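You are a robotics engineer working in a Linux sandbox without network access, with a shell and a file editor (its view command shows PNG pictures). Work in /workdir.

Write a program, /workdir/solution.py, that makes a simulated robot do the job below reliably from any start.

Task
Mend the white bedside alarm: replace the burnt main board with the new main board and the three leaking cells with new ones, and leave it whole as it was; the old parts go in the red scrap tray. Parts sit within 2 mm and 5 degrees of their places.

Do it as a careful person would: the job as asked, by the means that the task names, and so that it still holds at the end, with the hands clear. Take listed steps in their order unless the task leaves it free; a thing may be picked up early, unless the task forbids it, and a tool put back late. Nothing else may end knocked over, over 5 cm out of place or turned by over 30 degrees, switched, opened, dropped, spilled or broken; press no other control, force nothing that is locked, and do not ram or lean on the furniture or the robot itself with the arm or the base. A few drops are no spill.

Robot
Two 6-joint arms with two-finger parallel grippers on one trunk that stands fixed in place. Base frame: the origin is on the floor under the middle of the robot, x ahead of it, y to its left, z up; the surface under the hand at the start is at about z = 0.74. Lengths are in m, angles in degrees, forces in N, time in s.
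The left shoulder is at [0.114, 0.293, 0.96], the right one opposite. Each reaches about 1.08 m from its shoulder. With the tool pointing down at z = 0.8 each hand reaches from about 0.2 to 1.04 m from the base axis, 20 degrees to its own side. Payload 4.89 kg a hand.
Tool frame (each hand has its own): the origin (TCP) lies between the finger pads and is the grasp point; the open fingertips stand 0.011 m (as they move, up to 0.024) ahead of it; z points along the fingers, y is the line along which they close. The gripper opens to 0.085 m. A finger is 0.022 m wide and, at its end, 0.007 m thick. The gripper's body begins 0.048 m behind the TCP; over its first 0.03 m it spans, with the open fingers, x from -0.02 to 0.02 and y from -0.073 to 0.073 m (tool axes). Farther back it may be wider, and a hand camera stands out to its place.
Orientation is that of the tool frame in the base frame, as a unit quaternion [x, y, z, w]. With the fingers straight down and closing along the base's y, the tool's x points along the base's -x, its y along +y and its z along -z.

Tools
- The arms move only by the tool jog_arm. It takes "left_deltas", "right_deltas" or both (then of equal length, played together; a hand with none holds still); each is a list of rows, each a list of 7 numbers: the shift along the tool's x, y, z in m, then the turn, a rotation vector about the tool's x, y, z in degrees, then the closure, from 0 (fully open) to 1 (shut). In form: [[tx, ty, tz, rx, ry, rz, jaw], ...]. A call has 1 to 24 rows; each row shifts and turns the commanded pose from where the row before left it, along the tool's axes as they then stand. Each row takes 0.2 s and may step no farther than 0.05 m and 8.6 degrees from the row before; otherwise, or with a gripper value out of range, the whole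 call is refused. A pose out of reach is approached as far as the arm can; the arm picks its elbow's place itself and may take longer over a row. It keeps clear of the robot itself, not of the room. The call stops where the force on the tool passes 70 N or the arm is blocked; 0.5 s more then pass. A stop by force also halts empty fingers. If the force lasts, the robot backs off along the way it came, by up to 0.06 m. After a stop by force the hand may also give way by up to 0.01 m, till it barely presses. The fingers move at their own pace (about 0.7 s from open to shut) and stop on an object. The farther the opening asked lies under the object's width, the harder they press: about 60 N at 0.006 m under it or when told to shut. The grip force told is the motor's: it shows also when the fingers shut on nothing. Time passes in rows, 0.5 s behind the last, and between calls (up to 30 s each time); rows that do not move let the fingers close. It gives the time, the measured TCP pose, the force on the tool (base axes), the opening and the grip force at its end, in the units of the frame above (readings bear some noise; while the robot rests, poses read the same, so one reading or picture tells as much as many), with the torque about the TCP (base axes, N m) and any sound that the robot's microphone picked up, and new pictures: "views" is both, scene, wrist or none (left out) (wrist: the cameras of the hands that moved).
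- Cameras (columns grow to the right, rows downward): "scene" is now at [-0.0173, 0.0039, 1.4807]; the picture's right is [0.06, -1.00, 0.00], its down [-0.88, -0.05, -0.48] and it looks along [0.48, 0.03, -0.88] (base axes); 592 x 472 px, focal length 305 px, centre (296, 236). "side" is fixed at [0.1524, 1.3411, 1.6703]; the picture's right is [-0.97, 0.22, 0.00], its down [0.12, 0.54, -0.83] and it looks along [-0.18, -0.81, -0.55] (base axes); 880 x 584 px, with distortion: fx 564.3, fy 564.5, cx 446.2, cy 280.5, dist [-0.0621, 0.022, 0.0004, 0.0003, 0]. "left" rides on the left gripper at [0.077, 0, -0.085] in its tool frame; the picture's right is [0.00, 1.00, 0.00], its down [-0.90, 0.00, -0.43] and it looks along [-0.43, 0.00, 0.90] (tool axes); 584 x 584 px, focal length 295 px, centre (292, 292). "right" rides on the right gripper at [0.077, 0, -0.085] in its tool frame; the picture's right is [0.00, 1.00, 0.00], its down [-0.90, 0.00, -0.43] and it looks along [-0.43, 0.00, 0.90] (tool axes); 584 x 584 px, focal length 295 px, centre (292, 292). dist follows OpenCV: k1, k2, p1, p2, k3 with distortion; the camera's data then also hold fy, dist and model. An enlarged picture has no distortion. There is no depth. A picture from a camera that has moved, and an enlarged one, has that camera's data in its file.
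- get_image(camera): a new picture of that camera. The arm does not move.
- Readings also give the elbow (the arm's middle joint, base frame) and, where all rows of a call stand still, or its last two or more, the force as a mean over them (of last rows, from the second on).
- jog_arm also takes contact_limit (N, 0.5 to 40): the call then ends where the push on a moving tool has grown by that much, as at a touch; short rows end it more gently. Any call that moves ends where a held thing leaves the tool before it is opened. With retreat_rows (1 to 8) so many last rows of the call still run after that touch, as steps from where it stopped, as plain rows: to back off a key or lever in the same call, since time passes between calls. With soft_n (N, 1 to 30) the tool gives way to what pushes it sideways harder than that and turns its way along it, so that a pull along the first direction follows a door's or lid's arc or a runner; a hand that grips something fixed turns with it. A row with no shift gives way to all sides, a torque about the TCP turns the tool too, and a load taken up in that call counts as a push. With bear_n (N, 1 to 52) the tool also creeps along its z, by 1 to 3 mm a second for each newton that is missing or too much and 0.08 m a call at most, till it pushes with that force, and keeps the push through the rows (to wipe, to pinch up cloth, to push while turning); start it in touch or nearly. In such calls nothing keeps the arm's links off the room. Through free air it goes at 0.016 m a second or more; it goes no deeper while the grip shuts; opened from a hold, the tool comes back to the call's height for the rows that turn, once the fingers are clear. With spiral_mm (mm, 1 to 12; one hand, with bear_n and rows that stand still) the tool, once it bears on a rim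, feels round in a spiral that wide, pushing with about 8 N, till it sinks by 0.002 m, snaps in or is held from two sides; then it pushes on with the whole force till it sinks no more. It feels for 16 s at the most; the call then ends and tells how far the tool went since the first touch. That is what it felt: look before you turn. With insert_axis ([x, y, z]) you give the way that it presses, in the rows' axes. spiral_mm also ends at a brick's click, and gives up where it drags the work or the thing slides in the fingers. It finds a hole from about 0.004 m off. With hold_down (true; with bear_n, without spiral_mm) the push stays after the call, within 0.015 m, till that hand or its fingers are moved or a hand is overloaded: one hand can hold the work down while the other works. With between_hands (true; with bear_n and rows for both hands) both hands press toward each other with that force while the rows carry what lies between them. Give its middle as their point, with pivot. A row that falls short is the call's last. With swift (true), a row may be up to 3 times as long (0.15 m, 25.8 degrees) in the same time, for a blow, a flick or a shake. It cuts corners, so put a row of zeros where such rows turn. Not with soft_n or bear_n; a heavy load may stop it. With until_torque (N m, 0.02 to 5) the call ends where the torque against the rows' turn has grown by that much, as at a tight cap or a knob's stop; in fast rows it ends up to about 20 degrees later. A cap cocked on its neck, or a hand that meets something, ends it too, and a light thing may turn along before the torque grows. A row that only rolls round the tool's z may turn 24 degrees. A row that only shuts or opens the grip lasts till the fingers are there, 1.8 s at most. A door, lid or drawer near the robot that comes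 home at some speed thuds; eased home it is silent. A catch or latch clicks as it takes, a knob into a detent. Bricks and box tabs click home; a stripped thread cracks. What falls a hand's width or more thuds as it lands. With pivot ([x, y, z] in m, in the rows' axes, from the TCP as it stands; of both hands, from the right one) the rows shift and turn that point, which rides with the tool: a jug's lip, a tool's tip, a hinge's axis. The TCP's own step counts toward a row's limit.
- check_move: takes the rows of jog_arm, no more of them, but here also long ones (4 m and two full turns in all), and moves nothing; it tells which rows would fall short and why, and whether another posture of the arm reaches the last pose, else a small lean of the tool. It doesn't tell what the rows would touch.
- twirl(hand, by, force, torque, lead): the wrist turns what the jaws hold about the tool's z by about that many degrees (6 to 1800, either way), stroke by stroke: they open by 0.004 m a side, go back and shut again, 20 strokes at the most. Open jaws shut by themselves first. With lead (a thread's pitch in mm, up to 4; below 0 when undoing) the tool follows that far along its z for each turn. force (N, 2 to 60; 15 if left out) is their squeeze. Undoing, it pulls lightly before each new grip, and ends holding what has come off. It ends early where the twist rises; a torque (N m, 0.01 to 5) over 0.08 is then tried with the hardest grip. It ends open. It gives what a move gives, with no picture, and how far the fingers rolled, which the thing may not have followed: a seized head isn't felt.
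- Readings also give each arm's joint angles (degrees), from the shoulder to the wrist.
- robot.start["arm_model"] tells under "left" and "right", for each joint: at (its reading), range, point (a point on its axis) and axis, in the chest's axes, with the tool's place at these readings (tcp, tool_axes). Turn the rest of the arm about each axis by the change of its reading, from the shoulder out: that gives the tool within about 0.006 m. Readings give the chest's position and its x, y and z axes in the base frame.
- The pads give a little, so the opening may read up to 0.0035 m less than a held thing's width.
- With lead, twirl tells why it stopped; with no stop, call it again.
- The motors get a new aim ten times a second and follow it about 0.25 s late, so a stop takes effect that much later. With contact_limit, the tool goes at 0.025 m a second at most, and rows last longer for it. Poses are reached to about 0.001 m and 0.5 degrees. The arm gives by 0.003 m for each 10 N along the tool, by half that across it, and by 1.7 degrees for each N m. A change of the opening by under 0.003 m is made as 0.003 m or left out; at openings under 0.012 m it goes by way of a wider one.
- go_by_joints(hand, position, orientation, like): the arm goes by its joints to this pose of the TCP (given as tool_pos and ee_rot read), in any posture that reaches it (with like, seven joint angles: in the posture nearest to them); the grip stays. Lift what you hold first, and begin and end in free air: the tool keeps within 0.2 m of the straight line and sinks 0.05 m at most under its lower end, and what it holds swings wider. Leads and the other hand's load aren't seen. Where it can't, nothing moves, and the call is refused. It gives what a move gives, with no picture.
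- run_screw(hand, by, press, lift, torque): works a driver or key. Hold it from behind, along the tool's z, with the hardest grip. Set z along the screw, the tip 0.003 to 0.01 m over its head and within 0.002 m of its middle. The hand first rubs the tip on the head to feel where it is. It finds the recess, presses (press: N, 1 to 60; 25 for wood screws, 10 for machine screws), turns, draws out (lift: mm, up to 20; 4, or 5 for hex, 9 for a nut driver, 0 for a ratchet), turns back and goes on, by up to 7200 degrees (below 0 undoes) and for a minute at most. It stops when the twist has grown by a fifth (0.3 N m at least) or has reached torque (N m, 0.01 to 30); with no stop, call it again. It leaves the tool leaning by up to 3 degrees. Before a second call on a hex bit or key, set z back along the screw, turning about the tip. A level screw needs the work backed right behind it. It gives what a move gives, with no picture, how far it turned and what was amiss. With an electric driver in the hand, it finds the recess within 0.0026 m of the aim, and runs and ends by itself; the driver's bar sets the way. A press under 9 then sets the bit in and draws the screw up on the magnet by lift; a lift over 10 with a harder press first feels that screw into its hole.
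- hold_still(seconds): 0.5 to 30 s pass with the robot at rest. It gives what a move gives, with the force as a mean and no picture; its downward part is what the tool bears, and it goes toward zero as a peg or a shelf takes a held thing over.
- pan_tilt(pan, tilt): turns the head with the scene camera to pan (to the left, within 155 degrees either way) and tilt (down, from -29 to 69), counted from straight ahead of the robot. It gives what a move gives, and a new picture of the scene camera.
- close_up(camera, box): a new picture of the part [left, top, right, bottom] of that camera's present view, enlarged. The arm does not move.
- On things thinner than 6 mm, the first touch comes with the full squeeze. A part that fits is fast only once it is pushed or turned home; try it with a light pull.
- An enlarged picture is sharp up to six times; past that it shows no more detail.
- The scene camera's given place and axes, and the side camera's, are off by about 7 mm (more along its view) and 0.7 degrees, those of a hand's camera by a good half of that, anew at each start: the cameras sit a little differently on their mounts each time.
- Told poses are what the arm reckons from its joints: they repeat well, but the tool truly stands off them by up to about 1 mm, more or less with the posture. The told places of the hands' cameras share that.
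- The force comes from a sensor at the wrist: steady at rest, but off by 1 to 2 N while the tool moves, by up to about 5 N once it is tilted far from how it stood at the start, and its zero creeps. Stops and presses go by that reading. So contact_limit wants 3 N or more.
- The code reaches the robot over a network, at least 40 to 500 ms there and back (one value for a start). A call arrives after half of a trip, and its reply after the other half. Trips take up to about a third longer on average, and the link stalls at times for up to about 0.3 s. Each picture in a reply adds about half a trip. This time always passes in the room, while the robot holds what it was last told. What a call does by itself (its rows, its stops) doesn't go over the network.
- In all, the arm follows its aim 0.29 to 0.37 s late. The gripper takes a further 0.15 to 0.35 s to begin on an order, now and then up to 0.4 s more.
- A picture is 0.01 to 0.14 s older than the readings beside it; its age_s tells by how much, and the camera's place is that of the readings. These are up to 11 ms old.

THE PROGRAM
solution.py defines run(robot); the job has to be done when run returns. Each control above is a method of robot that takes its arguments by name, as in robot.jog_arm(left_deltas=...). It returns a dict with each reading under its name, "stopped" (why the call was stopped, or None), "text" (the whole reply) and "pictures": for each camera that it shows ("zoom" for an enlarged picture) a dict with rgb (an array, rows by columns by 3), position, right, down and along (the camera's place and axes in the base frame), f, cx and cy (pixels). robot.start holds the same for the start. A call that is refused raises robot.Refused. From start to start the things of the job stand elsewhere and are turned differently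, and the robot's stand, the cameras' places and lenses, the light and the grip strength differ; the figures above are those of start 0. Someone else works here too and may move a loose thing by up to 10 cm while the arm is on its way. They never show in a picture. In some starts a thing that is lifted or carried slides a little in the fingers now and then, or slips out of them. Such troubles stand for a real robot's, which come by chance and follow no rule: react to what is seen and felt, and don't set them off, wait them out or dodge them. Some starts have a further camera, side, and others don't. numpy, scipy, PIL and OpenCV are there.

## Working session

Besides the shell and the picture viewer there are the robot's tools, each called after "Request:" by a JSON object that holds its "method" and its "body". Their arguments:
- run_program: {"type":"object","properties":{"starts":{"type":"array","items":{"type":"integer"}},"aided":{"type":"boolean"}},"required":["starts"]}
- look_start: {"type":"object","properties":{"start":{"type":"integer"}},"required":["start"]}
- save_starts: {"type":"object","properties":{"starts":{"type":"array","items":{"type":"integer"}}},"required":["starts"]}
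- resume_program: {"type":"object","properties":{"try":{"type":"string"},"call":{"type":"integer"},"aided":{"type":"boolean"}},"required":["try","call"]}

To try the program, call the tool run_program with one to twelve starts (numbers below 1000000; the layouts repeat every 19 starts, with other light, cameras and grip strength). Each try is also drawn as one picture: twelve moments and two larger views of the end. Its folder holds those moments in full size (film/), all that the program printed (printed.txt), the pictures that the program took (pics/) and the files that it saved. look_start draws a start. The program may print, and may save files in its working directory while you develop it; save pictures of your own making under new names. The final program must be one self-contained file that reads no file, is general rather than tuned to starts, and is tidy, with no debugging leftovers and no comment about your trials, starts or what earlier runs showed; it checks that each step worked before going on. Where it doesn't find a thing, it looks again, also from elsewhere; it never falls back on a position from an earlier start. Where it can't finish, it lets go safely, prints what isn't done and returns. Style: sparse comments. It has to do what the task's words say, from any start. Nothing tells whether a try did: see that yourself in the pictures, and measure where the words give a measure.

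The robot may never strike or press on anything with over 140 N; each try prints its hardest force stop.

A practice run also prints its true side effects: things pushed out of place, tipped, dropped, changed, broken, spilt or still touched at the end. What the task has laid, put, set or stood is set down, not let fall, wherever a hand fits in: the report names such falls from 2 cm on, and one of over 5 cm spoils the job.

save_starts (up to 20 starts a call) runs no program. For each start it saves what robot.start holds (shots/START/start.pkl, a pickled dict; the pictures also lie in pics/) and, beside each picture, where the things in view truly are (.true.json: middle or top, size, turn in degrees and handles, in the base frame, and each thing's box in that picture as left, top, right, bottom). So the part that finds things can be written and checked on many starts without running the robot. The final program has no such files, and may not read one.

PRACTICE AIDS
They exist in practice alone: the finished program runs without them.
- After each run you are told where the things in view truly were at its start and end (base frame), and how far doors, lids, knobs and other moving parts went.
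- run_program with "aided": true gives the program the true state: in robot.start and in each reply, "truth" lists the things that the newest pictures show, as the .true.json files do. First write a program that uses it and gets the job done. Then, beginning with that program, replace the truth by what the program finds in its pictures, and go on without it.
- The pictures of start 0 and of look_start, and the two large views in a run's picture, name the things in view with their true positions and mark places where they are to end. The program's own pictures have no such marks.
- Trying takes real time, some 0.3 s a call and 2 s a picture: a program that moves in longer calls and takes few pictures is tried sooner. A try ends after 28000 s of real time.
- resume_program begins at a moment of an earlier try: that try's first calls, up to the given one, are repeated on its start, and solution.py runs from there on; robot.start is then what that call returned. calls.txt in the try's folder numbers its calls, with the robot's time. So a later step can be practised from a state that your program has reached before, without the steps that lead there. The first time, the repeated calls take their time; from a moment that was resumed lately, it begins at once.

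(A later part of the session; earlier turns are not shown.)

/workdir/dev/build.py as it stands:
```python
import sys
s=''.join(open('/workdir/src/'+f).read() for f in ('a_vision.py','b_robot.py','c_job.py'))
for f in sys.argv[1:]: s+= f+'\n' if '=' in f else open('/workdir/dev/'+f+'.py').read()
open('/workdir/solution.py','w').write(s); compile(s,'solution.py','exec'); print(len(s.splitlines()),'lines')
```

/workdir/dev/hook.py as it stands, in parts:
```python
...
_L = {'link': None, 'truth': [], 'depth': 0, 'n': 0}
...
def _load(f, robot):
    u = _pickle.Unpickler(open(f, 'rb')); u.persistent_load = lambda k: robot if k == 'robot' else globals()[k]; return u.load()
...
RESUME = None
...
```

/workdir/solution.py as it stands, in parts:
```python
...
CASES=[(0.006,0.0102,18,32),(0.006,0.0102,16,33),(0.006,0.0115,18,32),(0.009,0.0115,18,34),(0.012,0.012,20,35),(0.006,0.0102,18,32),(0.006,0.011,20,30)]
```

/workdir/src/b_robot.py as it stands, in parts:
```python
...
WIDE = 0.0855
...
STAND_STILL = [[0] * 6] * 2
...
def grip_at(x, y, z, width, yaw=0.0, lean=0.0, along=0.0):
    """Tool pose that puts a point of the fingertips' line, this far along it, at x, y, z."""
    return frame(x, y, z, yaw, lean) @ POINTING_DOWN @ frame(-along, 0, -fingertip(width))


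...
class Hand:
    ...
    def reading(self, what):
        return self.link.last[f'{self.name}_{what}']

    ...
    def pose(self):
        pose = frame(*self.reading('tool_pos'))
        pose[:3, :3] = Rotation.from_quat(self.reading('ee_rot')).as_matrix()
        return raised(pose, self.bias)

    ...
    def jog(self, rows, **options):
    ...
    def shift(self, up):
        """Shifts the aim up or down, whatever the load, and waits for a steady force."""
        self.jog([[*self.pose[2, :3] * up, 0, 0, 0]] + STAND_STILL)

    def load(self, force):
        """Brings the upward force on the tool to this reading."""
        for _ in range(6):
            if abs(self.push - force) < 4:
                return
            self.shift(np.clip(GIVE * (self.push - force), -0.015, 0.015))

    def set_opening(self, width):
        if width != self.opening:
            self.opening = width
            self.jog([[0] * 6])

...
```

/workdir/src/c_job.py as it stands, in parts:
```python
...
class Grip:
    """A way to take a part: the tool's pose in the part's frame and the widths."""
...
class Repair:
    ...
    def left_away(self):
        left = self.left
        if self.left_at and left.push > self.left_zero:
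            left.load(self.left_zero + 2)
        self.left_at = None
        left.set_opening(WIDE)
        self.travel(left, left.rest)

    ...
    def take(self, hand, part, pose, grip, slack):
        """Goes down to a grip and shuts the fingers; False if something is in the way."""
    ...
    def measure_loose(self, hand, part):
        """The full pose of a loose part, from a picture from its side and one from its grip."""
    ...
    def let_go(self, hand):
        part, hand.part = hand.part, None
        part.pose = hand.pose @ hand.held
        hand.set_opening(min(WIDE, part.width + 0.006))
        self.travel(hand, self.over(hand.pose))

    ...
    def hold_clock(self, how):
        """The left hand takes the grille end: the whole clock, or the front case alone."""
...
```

Request:
{"method": "resume_program", "body": {"try": "032_start35", "call": 136, "aided": true}}

```text
start 35: the program ran to its end; ended at 1191 s after 406 calls; force stops 2, the hardest at 87 N; side effects: none; picture: runs/035_start35/film.png
truly, at the start (base frame, m): clock front case middle [0.429, 0.196, 0.759], turned -60.0 degrees; new main board middle [0.39, 0.033, 0.764], turned -90.0 degrees; clock back shell middle [0.427, 0.195, 0.775], turned -60.0 degrees; new cell middle [0.3, -0.118, 0.754], turned 81.0 degrees; new cell middle [0.334, -0.053, 0.756], turned -164.0 degrees; new cell middle [0.41, -0.147, 0.756], turned -140.0 degrees; battery bay lid middle [0.434, 0.183, 0.785], turned -60.0 degrees; red scrap tray top [0.54, -0.032, 0.755], turned -90.0 degrees; scrap tray middle [0.54, -0.032, 0.764], turned -90.0 degrees; project board middle [0.465, 0.173, 0.75], turned -90.0 degrees; leaflet middle [0.848, 0.131, 0.873], turned -76.0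 degrees; teal t-shirt middle [0.644, 0.687, 0.776], its own corners (two of the hem, then the upper outer ends) [[0.589, 0.642, 0.741], [0.626, 0.758, 0.741], [0.567, 0.687, 0.744], [0.668, 0.607, 0.741]], the middle of its top edge [0.603, 0.607, 0.762], 14% lying open
truly, at the end (base frame, m): clock front case middle [0.429, 0.201, 0.759], turned -82.0 degrees; new main board middle [0.391, 0.033, 0.764], turned -90.0 degrees; clock back shell middle [0.427, 0.201, 0.775], turned -82.0 degrees; new cell middle [0.296, -0.118, 0.753], turned 78.0 degrees; new cell middle [0.334, -0.053, 0.756], turned -164.0 degrees; new cell middle [0.411, -0.147, 0.756], turned -140.0 degrees; battery bay lid middle [0.534, 0.331, 0.758], turned -82.0 degrees; leaking cell middle [0.54, -0.031, 0.76], turned 90.0 degrees; leaking cell middle [0.542, -0.001, 0.76], turned 90.0 degrees; leaking cell middle [0.542, 0.027, 0.76], turned 89.0 degrees; red scrap tray top [0.541, -0.031, 0.755], turned -90.0 degrees; scrap tray middle [0.541, -0.031, 0.764], turned -90.0 degrees; project board middle [0.466, 0.173, 0.75], turned -90.0 degrees; banana plug middle [0.466, -0.452, 0.746], turned 0.0 degrees; banana plug middle [0.424, -0.452, 0.746], turned 0.0 degrees; banana plug middle [0.504, -0.452, 0.746], turned 0.0 degrees
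0.006 0.0102 18 32 True True 0.7734 | 0.7732 L0 | 0.7731 L10 R-8 | 0.7730 L19 R-14 | 0.7729 L29 R-21 | 0.7708 L31 R-27 | 0.7696 L32 R-0 | 0.7708 L0 0.0698
0.006 0.0102 16 33 True True 0.7735 | 0.7733 L0 | 0.7732 L9 R-9 | 0.7730 L17 R-14 | 0.7729 L28 R-21 | 0.7708 L30 R-26 | 0.7695 L41 R-24 | 0.7694 L44 R0 | 0.7698 L6 0.0698
0.006 0.0115 18 32 True True 0.7749 | 0.7749 L1 | 0.7748 L12 R-6 | 0.7747 L20 R-16 | 0.7747 L30 R-24 | 0.7720 L31 R-28 | 0.7699 L22 R-0 | 0.7698 L6 0.0698
0.009 0.0115 18 34 True True 0.7741 | 0.7737 L1 | 0.7737 L12 R-6 | 0.7736 L20 R-14 | 0.7734 L27 R-21 | 0.7722 L33 R-26 | 0.7700 L0 R12 STOP stop); th | 0.7700 L0 0.0698
0.012 0.012 20 35 True True 0.7746 | 0.7744 L1 | 0.7743 L12 R2 | 0.7742 L20 R-6 | 0.7739 L24 R-12 | 0.7737 L37 R-19 | 0.7699 L36 R-22 | 0.7699 L42 R-27 | 0.7698 L56 R-27 | 0.7698 L68 R-28 | 0.7699 L1 R-2 STOP stop); th | 0.7700 L11 R-10 | 0.7699 L21 R-16 | 0.7699 L27 R-22 | 0.7699 L42 R-29 | 0.7698 L49 R2 | 0.7699 L5 0.0698
0.006 0.0102 18 32 True True 0.7735 | 0.7735 L1 | 0.7734 L10 R-6 | 0.7733 L20 R-14 | 0.7732 L30 R-20 | 0.7705 L32 R-26 | 0.7698 L51 R-0 | 0.7701 L0 0.0698
0.006 0.011 20 30 True True 0.7737 | 0.7736 L2 | 0.7736 L10 R-6 | 0.7734 L22 R-16 | 0.7734 L30 R-22 | 0.7705 L30 R0 | 0.7706 L6 0.0698
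```

```bash
cd /workdir; head -c 900 runs/032_start35/calls.txt; echo; for d in runs/02[5-9]_* runs/03[0-2]_*; do [ -f $d/log.txt ] || continue; echo "== $d: $(sed -n '/STEP 5/,/STEP 6/p' $d/log.txt | grep -E 'squeeze True left|= shift|pop|= pull' | sed -E 's/^ *[0-9]+ +[0-9.]+ +//; s/= shift ([-0-9.]+) z0\.([0-9]+) F\[[^,]*, [^,]*, ([^]]*)\]/\1:\2:\3/; s/= squeeze True left \([^ ]* [^ ]* 0\.([0-9]+).*/SQ\1/; s/= pull (True|False) left \([^ ]* [^ ]* 0\.([0-9]+)[^F]*F\[[^,]*, [^,]*, ([^]]*)\].*/END\2:\3/; s/! \[.heard: pop.\]/POP/' | tr '\n' ' ' | cut -c1-260)"; done
```

```text
1 3.2 s jog_arm
2 5.8 s jog_arm
3 7.3 s pan_tilt
4 8.1 s close_up
5 8.8 s close_up
6 9.4 s close_up
7 26.5 s jog_arm
8 26.9 s close_up
9 30.2 s jog_arm
10 32.3 s jog_arm
11 35.1 s jog_arm
12 36.9 s jog_arm
13 38.6 s jog_arm
14 40.8 s jog_arm
15 44.3 s jog_arm
16 44.6 s close_up
17 48.3 s jog_arm
18 48.8 s close_up
19 51.2 s jog_arm
20 51.6 s close_up
21 55.3 s jog_arm
22 55.8 s close_up
23 61.5 s jog_arm
24 65.1 s jog_arm
25 65.5 s close_up
26 69.0 s jog_arm
27 71.0 s jog_arm
28 73.8 s jog_arm
29 75.5 s jog_arm
30 77.1 s jog_arm
31 79.4 s jog_arm
32 82.9 s jog_arm
33 83.3 s close_up
34 87.0 s jog_arm
35 87.3 s close_up
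36 89.8 s jog_arm
37 90.2 s close_up
38 93.9 s jog_arm
39 94.3 s close_up
40 98.3 s jog_arm
41 103.1 s jog_arm
42 103.5 s close_up
43 106.2 s jog_arm
44 106.6 s close_up
45 111.4 s jog_arm
46 113.1 s jog_arm
47 115.0 s jog_arm
48 116.7 s jog_arm
49 118.7 s jog_arm
50 120.4
== runs/025_start12: 8.0:7787:-3.3 SQ7705 POP stopped in row 9 (left hand): the held thing left the tool 
== runs/025_start15: 
== runs/025_start17: 8.0:7796:-0.4 SQ7710 SQ7717 POP  4.0:8082:0.5 
== runs/025_start7: 8.0:7780:0.7 SQ7711 POP  
== runs/025_start8: 8.0:7780:-1.4 SQ7708 POP  
== runs/026_start12: SQ7713 POP  
== runs/026_start15: SQ7722 POP  
== runs/026_start7: SQ7712 POP  4.0:8084:-0.1 
== runs/026_start8: SQ7715 POP stopped in row 9 (left hand): the force on the tool passed its limit at 78 N (the readings are from after the stop) 
== runs/027_start7: 
== runs/028_start8: SQ7719 -8.0:7714:23.5 POP  END7704:23.1 8.0:7713:-0.1 
== runs/029_start10: SQ7710 -8.0:7709:24.1 POP  4.0:8086:-3.5 END7707:21.2 8.0:7710:0.4 
== runs/029_start11: SQ7712 -8.0:7710:28.3 POP  END7711:20.6 8.0:7712:2.3 
== runs/029_start5: SQ7714 -8.0:7710:26.5 POP  END7706:12.4 8.0:7707:0.4 
== runs/029_start6: SQ7716 -8.0:7713:18.8 POP  END7708:24.8 8.0:7706:0.4 
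== runs/029_start9: SQ7718 -8.0:7714:25.6 POP  END7708:21.2 8.0:7715:1.0 
== runs/030_start10: 
== runs/031_start10: SQ7707 -6.9:7707:19.4 -2.4:7706:27.8 -1.6:7708:26.1 3.0:7881:-33.4 -1.7:7708:35.6 POP  3.0:8019:-3.4 END7706:34.2 7.4:7707:12.3 2.4:7708:6.9 1.1:7708:3.9 
== runs/031_start13: SQ7703 -6.9:7701:17.1 -3.0:7699:30.5 -1.9:7700:31.3 POP  3.0:7964:1.0 END7701:30.8 6.6:7699:9.8 1.7:7698:8.1 1.3:7698:13.7 2.6:7699:0.1 
== runs/031_start14: SQ7720 -6.9:7717:25.8 -1.0:7714:24.1 -1.4:7711:28.4 POP  3.0:7976:-2.2 END7709:23.2 4.9:7709:10.8 2.0:7710:4.0 
== runs/031_start16: SQ7709 -6.9:7705:22.1 -1.9:7702:23.0 -1.7:7701:32.6 -1.7:7701:39.4 2.0:7701:28.2 POP  END7702:25.7 5.3:7707:0.6 
== runs/031_start18: 
== runs/032_start18: SQ7715 -6.9:7711:19.9 -2.4:7708:25.3 -1.2:7704:37.4 1.6:7706:16.7 -3.2:7706:20.4 -2.3:7706:48.1 POP  END7706:33.0 12.0:7707:2.5 
== runs/032_start19: SQ7715 -6.9:7710:23.9 -1.7:7708:28.9 -1.0:7707:31.5 POP  END7707:30.7 6.4:7708:10.9 1.8:7708:2.2 
== runs/032_start21: SQ7710 -6.6:7706:19.8 -2.4:7703:29.2 POP  3.0:7984:-0.2 END7701:25.5 5.5:7702:9.4 1.7:7702:5.3 
== runs/032_start23: SQ7711 -6.7:7707:18.4 -2.5:7703:23.4 -1.4:7702:45.1 3.6:7703:16.8 -2.9:7703:29.8 3.0:7883:-22.5 POP  3.0:8007:0.0 END7703:26.5 7.8:7708:1.6 
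== runs/032_start27: SQ7716 -6.9:7712:18.1 -2.9:7710:29.1 3.0:7893:-20.1 POP  3.0:8013:0.4 END7710:35.6 6.7:7710:3.4 
== runs/032_start35: SQ7709 -5.5:7706:8.0 -4.9:7705:0.6 -6.6:7710:0.3 -6.7:7702:18.0 -2.6:7701:31.9 POP  3.0:7979:-0.4 END7701:38.5 8.0:7702:13.8 2.9:7713:-0.1 
```

```bash
cd /workdir; for d in runs/02[5-9]_* runs/03[0-2]_*; do [ -f $d/log.txt ] || continue; echo "== $d: $(sed -n '/STEP 8/,/STEP 9/p' $d/log.txt | sed -n '/has_slid/,/press_home/p' | grep -E '= shift|snap|press_home' | sed -E 's/^ *[0-9]+ +[0-9.]+ +//; s/= shift ([-0-9.]+) z0\.([0-9]+) F\[[^,]*, [^,]*, ([^]]*)\]/\2:\3/; s/! \[.heard: snap.\]/SNAP/; s/= press_home//' | tr '\n' ' ' | cut -c1-200)"; done
```

```text
== runs/025_start12: 
== runs/025_start15: 
== runs/025_start17: 
== runs/025_start7: 
== runs/025_start8: 
== runs/026_start12: 7842:6.6 7840:13.5 7841:20.6 7838:24.1 SNAP  7831:29.7 7833:3.0 7833:0.7  True off [0.1 0.2 0.6] 
== runs/026_start15: 7864:5.4 7863:10.9 7862:16.4 7860:19.3 SNAP  7851:23.8 7852:7.7 7852:3.1 7853:0.6  True off [ 0.3 -0.3  0.5] 
== runs/026_start7: 7837:6.3 7836:12.9 7837:19.1 7836:25.1 7834:29.2 SNAP  7823:34.3 7825:4.5 7828:0.7  True off [ 0.3 -0.2  0.1] 
== runs/026_start8: 
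== runs/027_start7: 7845:7.0 7844:13.0 7843:19.0 7843:25.4 7842:29.6 SNAP  7832:34.1 7834:6.4 7834:0.5  True off [ 0.4  0.2 -0.1] 
== runs/028_start8: 
== runs/029_start10: 
== runs/029_start11: 7845:7.8 7844:11.6 7843:17.1 7842:23.1 SNAP  7831:26.5 7832:5.4 7832:1.2  True off [-0.1 -0.4 -0.4] 
== runs/029_start5: 7851:5.8 7850:10.9 7849:17.3 7848:24.0 7847:30.6 7842:36.8 SNAP  7818:39.1 7821:2.2 7824:0.9  True off [ 0.6  0.  -1.5] 
== runs/029_start6: 7846:8.5 7843:15.1 7842:19.4 7840:25.2 SNAP  7832:30.4 7833:4.1 7838:-1.7  True off [-0.6  0.3  0.2] 
== runs/029_start9: 7844:6.5 7843:12.0 7842:19.5 7843:26.7 SNAP  7833:31.7 7833:-0.3  True off [-0.2  0.2 -0.2] 
== runs/030_start10: 
== runs/031_start10: 7850:5.5 7849:12.2 7849:16.5 7848:23.6 7847:27.3 7846:34.1 7841:39.7 SNAP  7818:41.7 7819:21.5 7820:10.9 7820:7.7 7820:3.6 7822:2.9  True off [ 1.   0.  -1.7] 
== runs/031_start13: 7839:5.5 7839:11.9 7839:17.9 7838:23.6 7837:29.9 SNAP  7826:32.3 7827:17.7 7828:9.5 7828:5.6 7827:2.1  True off [ 0.4  0.6 -0.4] 
== runs/031_start14: 7849:7.5 7848:13.2 7846:18.8 7845:24.4 SNAP  7835:27.0 7836:15.1 7836:9.2 7837:4.2 7837:2.1  True off [-0.3  0.5 -0.1] 
== runs/031_start16: 7845:9.4 7845:15.5 7844:19.6 7842:25.7 SNAP  7832:31.1 7833:16.3 7834:9.3 7834:5.3 7836:1.3  True off [ 0.6 -0.1  0.1] 
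== runs/031_start18: 
== runs/032_start18: 7840:5.6 7842:12.0 7841:17.0 SNAP  7829:20.7 7829:10.9 7830:7.4 7830:4.2 7830:2.8  True off [ 0.8  0.1 -0.2] 
== runs/032_start19: 7854:7.5 7853:13.8 SNAP  7841:19.5 7842:10.0 7843:3.5 7843:2.1  True off [-0.   0.1  0.4] 
== runs/032_start21: 7842:10.4 7842:14.5 7840:21.7 7835:27.5 SNAP  7828:33.2 7829:16.3 7830:6.9 7830:5.2 7829:3.4  True off [ 0.2  0.4 -0.5] 
== runs/032_start23: 7842:6.4 7841:14.6 7843:19.1 7842:25.6 7840:33.4 SNAP  7828:38.1 7829:16.1 7830:8.9 7830:2.5  True off [ 0.4  1.2 -0.3] 
== runs/032_start27: 7851:6.9 7852:13.7 7851:20.2 7850:27.0 7848:31.2 SNAP  7837:36.6 7838:17.8 7839:8.6 7839:3.9 7841:2.8  True off [0.7 0.8 0.2] 
== runs/032_start35: 7840:5.8 7842:10.7 7841:16.4 7840:22.7 7839:29.1 SNAP  7829:33.6 7830:16.6 7830:9.3 7831:3.9 7831:2.5  True off [ 0.5 -0.1 -0.2] 
```

```bash
cd /workdir
cat > dev/x11.py <<'EOF'
def run(robot):
    repair, k0, _L['n'] = _load(RESUME, robot); _L['link'] = repair.link; repair.link.last = robot.start
    global PINCH
    r = repair; left = r.left
    for x, z, lean, along, opening in CASES:
        PINCH = grip_at(x, 0, z, 0.07, yaw=180, lean=lean, along=along)
        r.hold_clock('pinch'); left.set_opening(opening); z0 = left.pose[2, 3]; out = ['%.4f G%.1f' % (z0, left.reading('gripper_force'))]
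        left.shift(-0.004)
        while z0 - left.pose[2, 3] < 0.0022 and left.push < 60 and len(out) < 12:
            st = left.jog([[*left.pose[2, :3] * -0.002, 0, 0, 0]] + STAND_STILL)
            out.append('%.1f F%.0f' % ((z0 - left.pose[2, 3]) * 1e3, left.push) + (' STOP' if st else ''))
        print(x, z, lean, opening, ' | '.join(out), 'w%.4f G%.1f' % (left.width, left.reading('gripper_force')), left.reading('force'))
        r.left_away()
EOF
python3 dev/build.py hook x11 "RESUME='/workdir/runs/032_start35/ck05.pkl'" "CASES=[(-0.069,0.0115,18,-0.011,0.059),(-0.069,0.0115,18,-0.011,0.0),(-0.055,0.012,0,0,0.059),(-0.06,0.017,18,0,0.059),(-0.06,0.017,40,0,0.059),(-0.06,0.018,60,0,0.059),(-0.068,0.024,60,-0.011,0.059)]"
```

```text
1614 lines
```

Request:
{"method": "resume_program", "body": {"try": "032_start35", "call": 136, "aided": true}}

```text
start 35: the program crashed; ended at 614 s after 120 calls; force stops 1, the hardest at 78 N; side effects: none; picture: runs/036_start35/film.png
truly, at the start (base frame, m): clock front case middle [0.429, 0.196, 0.759], turned -60.0 degrees; new main board middle [0.39, 0.033, 0.764], turned -90.0 degrees; clock back shell middle [0.427, 0.195, 0.775], turned -60.0 degrees; new cell middle [0.3, -0.118, 0.754], turned 81.0 degrees; new cell middle [0.334, -0.053, 0.756], turned -164.0 degrees; new cell middle [0.41, -0.147, 0.756], turned -140.0 degrees; battery bay lid middle [0.434, 0.183, 0.785], turned -60.0 degrees; red scrap tray top [0.54, -0.032, 0.755], turned -90.0 degrees; scrap tray middle [0.54, -0.032, 0.764], turned -90.0 degrees; project board middle [0.465, 0.173, 0.75], turned -90.0 degrees; leaflet middle [0.848, 0.131, 0.873], turned -76.0 degrees; teal t-shirt middle [0.644,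 0.687, 0.776], its own corners (two of the hem, then the upper outer ends) [[0.589, 0.642, 0.741], [0.626, 0.758, 0.741], [0.567, 0.687, 0.744], [0.668, 0.607, 0.741]], the middle of its top edge [0.603, 0.607, 0.762], 14% lying open
truly, at the end (base frame, m): clock front case middle [0.431, 0.2, 0.759], turned -81.0 degrees; new main board middle [0.391, 0.033, 0.764], turned -90.0 degrees; clock back shell middle [0.429, 0.2, 0.775], turned -81.0 degrees; new cell middle [0.298, -0.118, 0.753], turned 79.0 degrees; new cell middle [0.334, -0.053, 0.756], turned -164.0 degrees; new cell middle [0.41, -0.147, 0.756], turned -140.0 degrees; battery bay lid middle [0.533, 0.331, 0.758], turned -82.0 degrees; leaking cell middle [0.54, -0.031, 0.76], turned 90.0 degrees; leaking cell middle [0.542, -0.002, 0.76], turned 90.0 degrees; leaking cell middle [0.542, 0.027, 0.76], turned 89.0 degrees; red scrap tray top [0.54, -0.032, 0.755], turned -90.0 degrees; project board middle [0.466, 0.173, 0.75], turned -90.0 degrees; scrap tray middle [0.54, -0.032, 0.764], turned -90.0 degrees; banana plug middle [0.466, -0.452, 0.746], turned 0.0 degrees; banana plug middle [0.424, -0.452, 0.746], turned 0.0 degrees; banana plug middle [0.504, -0.452, 0.746], turned 0.0 degrees
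-0.069 0.0115 18 0.059 0.7742 G56.2 | 0.9 F16 | 1.4 F22 | 1.6 F30 | 3.2 F32 w0.0698 G57.2 [-5.2, -1.4, 31.5]
-0.069 0.0115 18 0.0 0.7743 G57.0 | 1.2 F17 | 1.7 F21 | 1.8 F27 | 2.5 F30 w0.0698 G56.3 [-5.2, -0.6, 30.5]
-0.055 0.012 0 0.059 0.7794 G55.8 | 0.1 F17 | 0.1 F29 | 0.2 F35 | 0.3 F44 | 0.6 F53 | 0.6 F46 | 0.7 F56 | 0.5 F53 | 0.5 F63 w0.0698 G56.6 [-8.0, 1.1, 63.4]
-0.06 0.017 18 0.059 0.7831 G56.4 | 0.2 F17 | 0.3 F26 | 0.6 F26 | 1.2 F29 | 1.7 F38 | 2.0 F42 | 2.9 F47 w0.0698 G56.5 [-5.3, 0.2, 46.6]
-0.06 0.017 40 0.059 0.7799 G57.1 | 0.1 F22 | 0.6 F28 | 1.5 F34 | 2.0 F36 | 2.4 F44 w0.0698 G56.7 [-4.4, -1.0, 44.0]
Traceback (most recent call last):
  File "solution.py", line 1606, in run
    r.hold_clock('pinch'); left.set_opening(opening); z0 = left.pose[2, 3]; out = ['%.4f G%.1f' % (z0, left.reading('gripper_force'))]
    ~~~~~~~~~~~~^^^^^^^^^
  File "solution.py", line 1544, in g
    try: r = f(self, *a, **k)
             ~^^^^^^^^^^^^^^^
  File "solution.py", line 1299, in hold_clock
    raise Trouble('the left hand cannot hold the clock')
<run_path>.Trouble: the left hand cannot hold the clock
```

```bash
cd /workdir; for f in 1 2 3 4 5; do echo "--- x$f"; cut -c1-200 dev/x$f.py | head -30; done | head -120; ls runs | head -30 | tr '\n' ' '
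```

```text
--- x1

def run(robot):
    link = Link(robot); h = Hand(link, 'right', None)
    G = frame(0.42, 0.12, 0.86, -100) @ POINTING_DOWN
    h.play(G, 0.04)
    def rel(A): 
        d = inv(A) @ h.pose; return '%s %s' % ((d[:3, 3] * 1e3).round(1), Rotation.from_matrix(d[:3, :3]).as_rotvec(degrees=True).round(2))
    print('arrive', rel(G))
    for i in range(2): link.call('hold_still', seconds=0.5); print('still', rel(G))
    for i in range(3): h.jog([[0] * 6]); print('zero', rel(G))
    for ax, st in ((0, 0.0003), (1, 0.0003), (2, 0.0003), (5, 0.2)):
        A = h.pose
        for k, s in enumerate([1] * 5 + [-1] * 7 + [1] * 2):
            row = [0] * 6; row[ax] = s * st; h.jog([row]); print('ax', ax, s, rel(A), link.last['right_joint angles'] if k in (0, 4, 11) else '')
    A = h.pose
    for s in (1, -1, 1, -1, 1, -1):
        h.jog([[0, 0, s * 0.004, 0, 0, 0]] * 3); print('z12', s, rel(A))
    for s in (1, 1, 1, 1, -1, -1, -1, -1):
        h.jog([[0, 0, s * 0.004, 0, 0, 0]], contact_limit=4); print('z4 touch', s, rel(A))
--- x2

def run(robot):
    r, k0, _L['n'] = _load('/workdir/runs/017_start1/ck07.pkl', robot); _L['link'] = r.link; r.link.last = robot.start
    r.left_away(); h = r.right; h.set_opening(WIDE)
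    for part in (r.clock, r.shell, r.lid, r.new_board, *r.new_cells):
        c = part.pose[:3, 3]; ns = []
        big = part in (r.clock, r.shell)
        for turn, x, y, z in ((75, 0.03, 0, 0.11), (0, 0.06, -0.06, 0.12), (0, 0.0, 0.06, 0.11), (-75, 0.03, 0, 0.11), (-150, 0.01, 0, 0.11), (-110, 0.07, 0.02, 0.09)):
            up = frame(*c[:2], r.floor + z - (0 if big else 0.03), 180)
            r.travel(h, h.arm.within_reach(up @ frame(yaw=turn - h.arm.roll(up @ POINTING_DOWN)) @ frame(-x, -y) @ POINTING_DOWN))
            h.photo(part.outline(0.016)); ns.append(_L['n'])
        print(part.name, _p(part.pose), ns)
    _pickle.dump(_VIEWS, open('views.pkl', 'wb'))
--- x3

def run(robot):
    r, k0, _L['n'] = _load('/workdir/runs/017_start1/ck07.pkl', robot); _L['link'] = r.link; r.link.last = robot.start
    r.left_away(); h = r.right; h.set_opening(0.016)
    C = frame(0.413, 0.1635, r.floor, -132.78); S = frame(0.3742, 0.3066, r.floor, -132.74)
    for name, P, z in (('rim end', C @ frame(0.078), 0.016), ('rim side', C @ frame(0.05, 0.035), 0.016), ('mat', C @ frame(0.11), 0), ('display', C @ frame(0.015, 0.008), 0.006), ('shell top', S @ fr
        g = P @ grip_at(0, 0, z, 0.016); r.travel(h, r.over(g)); h.move(raised(g, 0.008)); print(name, 'height', round((h.lower(raised(g, -0.006)) - 0.006 + z) * 1e3, 2))
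    r.travel(h, r.over(h.pose)); h.set_opening(WIDE)
    for P in (C, S):
        g = P @ frame(0.12, 0, 0.05, 0, 35) @ POINTING_DOWN
        r.travel(h, raised(g, 0.06)); h.move(g); h.photo(apply(P, lattice([0.0, 0.09], [-0.045, 0.045], [0, 0.03]))); print(_L['n'])
    _pickle.dump(_VIEWS, open('views.pkl', 'wb'))
--- x4

def run(robot):
    global PINCH
    r, k0, _L['n'] = _load('/workdir/runs/017_start1/ck05.pkl', robot); _L['link'] = r.link; r.link.last = robot.start
    h = r.right; out = []
    for lap in (1.7, 2.4, 3.2, 5.0, 0.4):
        PINCH = grip_at(-0.075 + lap / 1e3, 0, 0.0097, 0.07, yaw=180, lean=24, along=-0.011)
        r.left_away(); r.hold_clock('pinch'); h.set_opening(WIDE)
        r.locate(h, r.clock, lambda pose: r.over(pose @ SHELL_SEAT @ SHELL_PULL.pose))
        corner = apply(inv(r.clock.pose) @ r.left.pose, [0.011 * s for s in (1,)] + [0, fingertip(0.07)]), apply(inv(r.clock.pose) @ r.left.pose, [-0.011, 0, fingertip(0.07)])
        r.shell.pose = r.clock.pose @ SHELL_SEAT
        r.take(h, r.shell, r.shell.pose @ SHELL_PULL.pose, SHELL_PULL, 0.002)
        zero, start = h.push, h.pose; r.link.heard = ''; F = []
        for i in range(14):
            h.shift(0.003); F.append((round(zero - h.push), round((h.pose - start)[2, 3] * 1e3)))
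            if 'pop' in r.link.heard or zero - h.push > 55 or r.left.width < 0.066: break
        out.append((lap, (np.array(corner)[:, [0, 2]] * 1e3).round(1).tolist(), r.link.heard, r.left.width, F))
        h.unload(zero); h.lower(start); r.let_go(h); r.right_aside(); r.left_away()
        h.set_opening(0); g = r.clock.pose @ grip_at(0.002, 0, 0.026, 0.016); r.travel(h, r.over(g)); h.lower(raised(g, -0.003)); r.link.heard = ''
        for i in range(10):
            h.shift(-0.003)
            if 'snap' in r.link.heard or h.push > 55: break
        out.append((r.link.heard, h.push)); h.unload(0); r.travel(h, r.over(g))
    print('\n' * 60)
    for o in out: print(o)
--- x5
def run(robot):
    repair, k0, _L['n'] = _load('/workdir/runs/023_start2/ck11.pkl', robot); _L['link'] = repair.link; repair.link.last = robot.start
    h=repair.right; part=repair.new_cells[2]
    pose=levelled(part.pose); t=np.sign(apply(inv(pose), h.arm.points[0])[1])
    g=h.arm.within_roll(h.arm.within_reach(repair.over(pose @ frame(-0.04, 0.045 * t) @ part.grips[0].pose)))
    print(_p(pose),_p(g),h.arm.solve(g)[0].round(1))
    print([ (j['range']) if isinstance(j,dict) else j for j in [robot.start.get('arm_model',{}).get('right',{}).get('range')]])
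    try: repair.travel(h,g)
    except Trouble as e: print(e)
    print(_p(h.pose), h.reading('joint angles'), repair.link.last['text'][:300])
    def chk(G):
        row=inv(h.pose)@G
        r=robot.check_move(right_deltas=[[*map(float,row[:3,3]),*map(float,Rotation.from_matrix(row[:3,:3]).as_rotvec(degrees=True)),0.5]])
        return r['text'][:230].replace('\n',' ')
    print(chk(g))
    repair.travel(h,frame(0.36,-0.25,0.83,heading(h.pose))@POINTING_DOWN)
    for r in (0.27,0.25,0.23,0.21):
        for b in (10,45):
            G=frame(0.06+r*np.cos(np.radians(b)),-0.42+r*np.sin(np.radians(b)),0.83,heading(h.pose))@POINTING_DOWN
            print(r,b,h.arm.solve(G)[0].round(0),chk(G)[:140])
002_start0 003_start0 004_start0 005_start0 006_start0 007_start0 008_start0 009_start0 010_start0 011_start0 012_start0 013_start1 013_start10 013_start11 013_start3 013_start5 013_start6 013_start7 013_start9 014_start1 014_start12 014_start14 014_start2 014_start3 014_start7 015_start1 016_start1 017_start1 018_start1 019_start1 
```

```bash
cd /workdir; for d in runs/00[1-9]_* runs/01[0-4]_*; do echo "== $d"; grep -n -i "pop\|shell" $d/printed.txt | head -4 | cut -c1-200; done | head -70; grep -l "shell" dev/e*.py
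```

```text
== runs/002_start0
1:[{'name': 'clock front case', 'centre': [0.393, 0.173, 0.759], 'size': [0.15, 0.074, 0.016], 'yaw': -79.0, 'tilt': 0, 'foot_top_z': [0.751, 0.767]}, {'name': 'new main board', 'centre': [0.34, 0.033
== runs/003_start0
33:[('clock front case', [0.394, 0.174, 0.791]), ('new main board', [0.34, 0.033, 0.764]), ('clock back shell', [0.392, 0.173, 0.807]), ('new cell', [0.391, 0.005, 0.756]), ('new cell', [0.265, -0.076
== runs/004_start0
18:pull t 26.4 [0.394, 0.159, 0.8109] [0.772, -0.636, -0.001, 0.0] F [0.2, -0.1, 0.0] M [0.01, 0.04, 0.0] w 0.0551 58.5  ['heard: pop']
34:  TRUTH [('clock front case', [0.393, 0.173, 0.759], -79.0, 0), ('new main board', [0.34, 0.033, 0.764], -90.0, 0), ('clock back shell', [0.391, 0.173, 0.775], -79.0, 0), ('new cell', [0.391, 0.005
== runs/005_start0
4:  TRUTH [('clock front case', [0.393, 0.173, 0.759], -79.0, 0), ('new main board', [0.34, 0.033, 0.764], -90.0, 0), ('clock back shell', [0.391, 0.173, 0.775], -79.0, 0), ('new cell', [0.391, 0.005,
13:pull t 67.2 [0.3984, 0.1355, 0.8119] [-0.097, 0.995, 0.003, -0.002] F [0.3, 0.1, -0.5] M [-0.02, 0.05, 0.0] w 0.0099 60.2  ['heard: pop']
20:  TRUTH [('clock front case', [0.393, 0.173, 0.759], -79.0, 0), ('new main board', [0.34, 0.033, 0.764], -90.0, 0), ('clock back shell', [0.391, 0.173, 0.775], -79.0, 0), ('new cell', [0.391, 0.005
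== runs/006_start0
6:pull t 94.1 [0.3932, 0.1596, 0.822] [-0.096, 0.995, 0.002, 0.003] F [0.3, -0.4, -1.2] M [0.05, 0.04, -0.02] w 0.0099 59.8  ['heard: pop']
12:pull t 112.0 [0.3898, 0.1827, 0.8213] [-0.096, 0.995, -0.001, -0.001] F [-0.1, -0.1, 0.0] M [0.02, -0.01, 0.0] w 0.0099 59.9  ['heard: pop']
20:  TRUTH [('clock front case', [0.393, 0.173, 0.783], -79.0, 0), ('new main board', [0.34, 0.033, 0.764], -90.0, 0), ('clock back shell', [0.391, 0.173, 0.799], -79.0, 0), ('new cell', [0.391, 0.005
== runs/007_start0
30:  TRUTH [('clock front case', [0.393, 0.173, 0.783], -79.0, 15), ('new main board', [0.34, 0.033, 0.764], -90.0, 0), ('clock back shell', [0.39, 0.176, 0.798], -79.0, 15), ('new cell', [0.391, 0.00
== runs/008_start0
17:pull t 159.4 [0.3801, 0.2313, 0.798] [0.751, -0.617, -0.181, -0.152] F [-0.4, -1.3, -1.1] M [0.29, -0.03, -0.02] w 0.07 58.0  ['heard: pop']
33:  TRUTH [('clock front case', [0.393, 0.173, 0.759], -79.0, 0), ('new main board', [0.34, 0.033, 0.764], -90.0, 0), ('clock back shell', [0.391, 0.174, 0.799], -79.0, 0), ('new cell', [0.391, 0.005
== runs/009_start0
5:[{'name': 'clock front case', 'centre': [0.393, 0.173, 0.759], 'size': [0.15, 0.074, 0.016], 'yaw': -79.0, 'tilt': 0, 'foot_top_z': [0.751, 0.767]}, {'name': 'new main board', 'centre': [0.34, 0.033
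== runs/010_start0
13:pull t 225.8 [0.3868, 0.1956, 0.7924] [0.77, -0.638, 0.002, -0.001] F [-2.3, -8.7, 4.3] M [0.99, -0.08, 0.32] w 0.034 58.6  ['heard: pop']
18:  TRUTH [('clock front case', [0.393, 0.173, 0.759], -79.0, 0), ('new main board', [0.34, 0.033, 0.764], -90.0, 0), ('clock back shell', [0.507, 0.204, 0.765], -79.0, 0), ('new cell', [0.391, 0.005
25:  TRUTH [('clock front case', [0.393, 0.174, 0.76], -79.0, 0), ('new main board', [0.387, 0.195, 0.776], -79.0, 2), ('clock back shell', [0.508, 0.281, 0.765], -77.0, 0), ('new cell', [0.391, 0.005
42:  TRUTH [('clock front case', [0.393, 0.176, 0.759], -79.0, 0), ('new main board', [0.387, 0.197, 0.767], -79.0, 0), ('clock back shell', [0.508, 0.281, 0.765], -77.0, 0), ('new cell', [0.391, 0.00
== runs/011_start0
2:shell 0.7912:[0.0, -0.6, -0.1] | 0.7901:[0.1, -0.6, -0.4] | 0.7882:[-0.1, -0.3, 0.0] | 0.7872:[-0.1, -0.6, 0.2] | 0.7852:[0.3, -0.1, 0.8] | 0.7850:[0.3, -0.3, 2.9] | 0.7849:[-0.4, -0.8, 7.1] | 0.784
3:  TRUTH [('clock front case', [0.393, 0.177, 0.759], -79.0, 0), ('new main board', [0.387, 0.198, 0.767], -79.0, 0), ('clock back shell', [0.391, 0.177, 0.775], -79.0, 0), ('new cell', [0.391, 0.005
5:  TRUTH [('clock front case', [0.393, 0.177, 0.759], -79.0, 0), ('new main board', [0.387, 0.198, 0.767], -79.0, 0), ('clock back shell', [0.392, 0.177, 0.774], -80.0, 0), ('new cell', [0.394, 0.163
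7:  TRUTH [('clock front case', [0.396, 0.177, 0.759], -79.0, 0), ('new main board', [0.39, 0.198, 0.767], -79.0, 0), ('clock back shell', [0.394, 0.176, 0.774], -80.0, 0), ('new cell', [0.396, 0.163,
== runs/012_start0
== runs/013_start1
== runs/013_start10
== runs/013_start11
== runs/013_start3
== runs/013_start5
== runs/013_start6
== runs/013_start7
== runs/013_start9
== runs/014_start1
== runs/014_start12
== runs/014_start14
== runs/014_start2
== runs/014_start3
== runs/014_start7
dev/e1.py
```

```bash
cd /workdir; cut -c1-420 runs/006_start0/printed.txt | tail -12; echo; cut -c1-260 runs/007_start0/printed.txt | head -32; grep -l "^(1.7" runs/*/printed.txt | xargs tail -10 | cut -c1-300
```

```text
 t 105.7 [0.388, 0.1833, 0.8506] [-0.096, 0.995, 0.002, -0.001] F [-0.1, -0.3, -0.2] M [0.06, -0.03, 0.0] w 0.0156 0.0  []
 t 107.5 [0.3898, 0.1821, 0.8036] [-0.096, 0.995, -0.003, -0.002] F [0.1, -0.2, 0.0] M [0.01, 0.03, 0.02] w 0.0156 0.0  []
grip t 109.2 [0.3896, 0.1824, 0.8037] [-0.096, 0.995, -0.002, -0.002] F [-0.5, 1.1, 0.1] M [0.08, 0.05, 0.03] w 0.0099 59.4  []
pull t 112.0 [0.3898, 0.1827, 0.8213] [-0.096, 0.995, -0.001, -0.001] F [-0.1, -0.1, 0.0] M [0.02, -0.01, 0.0] w 0.0099 59.9  ['heard: pop']
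STOP stopped in row 8 (right hand): the force on the tool changed by as much as was asked; the commanded pose now lies on the row's line, as far along as the tool got
set t 118.8 [0.4898, -0.092, 0.7794] [-0.001, 1.0, 0.004, -0.003] F [0.0, 0.2, -0.1] M [-0.02, -0.01, 0.01] w 0.0099 60.2 stopped in row 8 (right hand): the force on the tool changed by as much as was asked; the commanded pose now l []
 t 128.1 [0.3849, 0.2041, 0.8759] [0.753, -0.621, 0.166, 0.137] F [0.2, -0.1, 0.3] M [-0.02, 0.05, -0.04] w 0.0184 0.0  []
 t 130.3 [0.4301, 0.1998, 0.8432] [-0.538, 0.757, -0.135, -0.346] F [0.3, 0.1, 1.0] M [-0.05, -0.01, -0.03] w 0.0184 0.1  []
 t 135.1 [0.3915, 0.1726, 0.7846] [0.772, -0.636, -0.001, 0.002] F [0.3, -0.5, -0.5] M [0.07, 0.03, 0.01] w 0.0853 0.2  []
grip t 136.7 [0.3915, 0.1725, 0.7848] [0.772, -0.636, 0.002, 0.0] F [0.1, -0.2, 0.8] M [0.06, -0.04, 0.01] w 0.07 57.4  []
pull t 140.1 [0.3916, 0.1724, 0.8086] [0.772, -0.636, 0.001, 0.001] F [0.0, -0.4, -1.8] M [0.06, 0.01, -0.02] w 0.07 56.7  []
  TRUTH [('clock front case', [0.393, 0.173, 0.783], -79.0, 0), ('new main board', [0.34, 0.033, 0.764], -90.0, 0), ('clock back shell', [0.391, 0.173, 0.799], -79.0, 0), ('new cell', [0.391, 0.005, 0.756], -144.0, 0), ('new cell', [0.265, -0.076, 0.756], 31.0, 0), ('new cell', [0.348, -0.213, 0.745], 40.0, 0), ('battery bay lid', [0.299, 0.119, 0.758], -79.0, 0), ('leaking cell', [0.489, -0.094, 0.76], -90.0, 10), (

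 t 137.5 [0.3732, 0.2608, 0.7708] [0.753, -0.621, 0.166, 0.138] F [-0.2, 1.2, 0.1] M [-0.17, 0.03, -0.03] w 0.0772 0.1  []
grip t 139.1 [0.3731, 0.2608, 0.771] [0.753, -0.621, 0.166, 0.138] F [-0.3, 1.0, -0.3] M [-0.08, 0.01, -0.03] w 0.07 54.2  []
 t 141.0 [0.39, 0.1799, 0.8341] [0.761, -0.627, -0.132, -0.107] F [-0.3, -0.8, -0.8] M [0.19, -0.06, 0.0] w 0.0813 0.0  []
 t 143.0 [0.3858, 0.1969, 0.7869] [0.76, -0.626, -0.136, -0.111] F [-0.3, -1.1, -0.3] M [0.2, -0.04, 0.01] w 0.0813 0.2  []
grip t 144.6 [0.3858, 0.1968, 0.7871] [0.76, -0.626, -0.136, -0.111] F [-0.5, -2.1, 0.1] M [0.31, -0.01, 0.06] w 0.07 57.8  []
pull t 146.4 [0.3862, 0.197, 0.7878] [0.76, -0.626, -0.135, -0.11] F [0.1, -1.4, -4.0] M [0.25, -0.13, -0.04] w 0.07 57.7  []
      L [-0.8, 0.7, 1.7] [-0.27, 0.05, 0.0] [0.373, 0.2607, 0.7714] 0.07
pull t 148.2 [0.386, 0.1971, 0.7887] [0.76, -0.626, -0.134, -0.109] F [-0.2, -1.8, -6.2] M [0.18, -0.22, -0.15] w 0.07 57.3  []
      L [-1.0, 0.8, 3.8] [-0.29, 0.03, 0.11] [0.3732, 0.2606, 0.7721] 0.07
pull t 149.8 [0.3861, 0.1973, 0.7901] [0.76, -0.627, -0.132, -0.109] F [0.3, -1.4, -10.2] M [-0.19, -0.25, 0.01] w 0.07 57.8  []
      L [-1.3, 0.9, 7.7] [-0.19, 0.04, -0.1] [0.373, 0.2607, 0.7733] 0.07
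pull t 151.4 [0.3863, 0.1974, 0.791] [0.76, -0.627, -0.131, -0.108] F [0.7, -1.7, -12.3] M [-0.15, -0.25, -0.04] w 0.07 57.9  []
      L [-1.6, 1.4, 9.6] [-0.41, 0.04, -0.02] [0.3733, 0.2608, 0.7738] 0.07
pull t 153.0 [0.3861, 0.1975, 0.7926] [0.76, -0.627, -0.13, -0.108] F [0.4, -1.3, -12.7] M [-0.2, -0.46, 0.01] w 0.07 57.4  []
      L [-1.3, 0.8, 10.9] [-0.41, 0.22, -0.06] [0.3734, 0.2607, 0.7741] 0.07
pull t 154.6 [0.386, 0.1977, 0.7947] [0.761, -0.626, -0.131, -0.109] F [0.2, 0.0, -12.9] M [-0.16, -0.25, -0.02] w 0.07 58.1  []
      L [-1.1, -0.5, 10.5] [-0.43, 0.03, -0.06] [0.3734, 0.2604, 0.7741] 0.07
pull t 156.2 [0.386, 0.1976, 0.7958] [0.761, -0.626, -0.132, -0.11] F [-0.1, 2.0, -13.2] M [-0.16, -0.25, -0.02] w 0.07 56.9  []
      L [-0.9, -2.3, 11.1] [-0.41, 0.01, -0.05] [0.3732, 0.2598, 0.7743] 0.07
pull t 157.8 [0.3858, 0.1979, 0.7981] [0.761, -0.626, -0.132, -0.11] F [0.0, 2.8, -13.7] M [-0.02, -0.22, -0.03] w 0.07 57.4  []
      L [-0.9, -3.7, 11.2] [-0.44, -0.01, -0.07] [0.3732, 0.2595, 0.7743] 0.07
pull t 159.4 [0.3857, 0.1984, 0.7995] [0.76, -0.626, -0.134, -0.111] F [-0.2, 2.7, -13.8] M [0.08, -0.26, -0.07] w 0.07 57.4  []
      L [-0.9, -3.6, 11.1] [-0.52, 0.0, -0.06] [0.3731, 0.2595, 0.7743] 0.07
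pull t 161.0 [0.3859, 0.1983, 0.8013] [0.76, -0.626, -0.134, -0.112] F [-0.7, 5.0, -15.4] M [0.08, -0.16, -0.01] w 0.07 57.7  []
      L [0.3, -5.6, 12.2] [-0.57, 0.02, -0.06] [0.3737, 0.2593, 0.7746] 0.07
pull t 162.7 [0.3857, 0.1983, 0.8032] [0.76, -0.626, -0.135, -0.112] F [-0.1, 5.6, -15.8] M [0.18, -0.15, -0.07] w 0.07 57.3  []
      L [-0.4, -6.4, 12.8] [-0.62, -0.04, -0.08] [0.3735, 0.259, 0.7746] 0.07
pull t 164.3 [0.3859, 0.1988, 0.8049] [0.76, -0.625, -0.136, -0.113] F [-0.9, 6.5, -15.4] M [0.17, -0.12, -0.01] w 0.07 57.7  []
      L [0.6, -6.7, 12.8] [-0.71, -0.01, -0.06] [0.3738, 0.2589, 0.7748] 0.07
  TRUTH [('clock front case', [0.393, 0.173, 0.783], -79.0, 15), ('new main board', [0.34, 0.033, 0.764], -90.0, 0), ('clock back shell', [0.39, 0.176, 0.798], -79.0, 15), ('new cell', [0.391, 0.005, 0.756], -144.0, 0), ('new cell', [0.265, -0.076, 0.756], 31.
(1.7, [[-91.1, 0.8], [-71.0, 9.7]], 'heard: pop', 0.0699, [(4, 1), (9, 2), (15, 4), (18, 6), (1, 13)])
('heard: snap', 34.9)
(2.4, [[-90.9, 1.0], [-70.8, 9.9]], 'heard: pop', 0.0699, [(6, 1), (11, 3), (16, 4), (20, 6), (1, 14)])
('heard: snap', 34.7)
(3.2, [[-90.3, 1.4], [-70.2, 10.3]], 'heard: pop', 0.0699, [(7, 1), (11, 2), (16, 4), (19, 5), (20, 7)])
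('heard: snap', 35.2)
(5.0, [[-88.8, 0.9], [-68.6, 9.7]], 'heard: pop', 0.0699, [(6, 1), (12, 3), (16, 4), (22, 6), (25, 7), (29, 8), (29, 11), (29, 14), (2, 28)])
('heard: snap', 34.8)
(0.4, [[-92.8, 0.9], [-72.6, 9.7]], 'heard: pop', 0.0699, [(6, 1), (10, 2), (15, 4), (18, 6), (1, 15)])
('heard: snap', 34.6)
```

```bash
cd /workdir; grep -h "height" $(grep -l "^rim end" runs/*/printed.txt) | cut -c1-200; cat dev/x3.py | sed -n 5,7p | cut -c1-700; grep -l "^0.003" runs/*/printed.txt | xargs tail -8 | cut -c1-260; ls runs/*/pics | head -3; grep -l "^rim end" runs/*/printed.txt
```

```text
rim end height 13.8
rim side height 10.0
mat height -0.3
display height 5.5
shell top height 16.1
shell top2 height 16.4
lid height 14.9
    C = frame(0.413, 0.1635, r.floor, -132.78); S = frame(0.3742, 0.3066, r.floor, -132.74)
    for name, P, z in (('rim end', C @ frame(0.078), 0.016), ('rim side', C @ frame(0.05, 0.035), 0.016), ('mat', C @ frame(0.11), 0), ('display', C @ frame(0.015, 0.008), 0.006), ('shell top', S @ frame(0.064), 0.016), ('shell top2', S @ frame(-0.05), 0.016), ('lid', r.lid.pose, 0.015)):
        g = P @ grip_at(0, 0, z, 0.016); r.travel(h, r.over(g)); h.move(raised(g, 0.008)); print(name, 'height', round((h.lower(raised(g, -0.006)) - 0.006 + z) * 1e3, 2))
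0.0035 True [-4.7, -9.9, -13.6, -17.4, -19.8, -23.3, -27.3, -30.4, -32.5, -33.8, -3.6] 0.07 42.6 21.8
0.005 True [-6.6, -8.1, -12.2, -16.0, -20.1, -23.5, -26.2, -27.8, -30.4, -33.6, -34.0, -3.3] 0.07 43.0 0.9
0.0065 True [-8.6, -12.4, -18.8, -24.6, -28.6, -31.4, -32.8, -33.9, -3.6] 0.07 42.7 0.8
0.003 True [-4.8, -9.0, -16.4, -24.1, -27.8, -30.9, -3.7] 0.07 43.0 17.1
0.004 True [-5.9, -10.7, -18.8, -24.5, -27.1, -30.2, -32.8, -35.2, -3.3] 0.07 42.9 18.8
runs/002_start0/pics:
000_left.json
000_left.png
runs/019_start1/printed.txt
```

```bash
cd /workdir; cat > dev/x11.py <<'EOF'
def run(robot):
    repair, k0, _L['n'] = _load(RESUME, robot); _L['link'] = repair.link; repair.link.last = robot.start
    r = repair; h = r.right; r.left_away(); h.set_opening(WIDE); r.measure_loose(h, r.shell); P = r.shell.pose
    for x, z, lean in CASES:
        g = Grip(grip_at(x, 0, z, 0.07, lean=lean, along=0.011), 0.07, WIDE)
        if not r.take(h, r.shell, P @ g.pose, g, 0.002): print('no take', x, z, lean); continue
        z0 = h.pose[2, 3]; out = ['G%.1f' % (h.reading('gripper_force'))]
        h.shift(-0.005)
        while z0 - h.pose[2, 3] < 0.004 and h.push < 56 and len(out) < 12:
            st = h.jog([[*h.pose[2, :3] * -0.002, 0, 0, 0]] + STAND_STILL)
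            out.append('%.1f F%.0f' % ((z0 - h.pose[2, 3]) * 1e3, h.push) + (' STOP' if st else ''))
        print(x, z, lean, ' | '.join(out), 'w%.4f' % (h.width), h.reading('force'))
        h.load(0); r.let_go(h); r.shell.pose = P
EOF
python3 dev/build.py hook x11 "RESUME='/workdir/runs/032_start35/ck06.pkl'" "CASES=[(0.0,0.008,0),(0.0,0.008,20),(0.03,0.008,40),(0.05,0.008,60),(0.0,0.012,20)]"
```

```text
1614 lines
```

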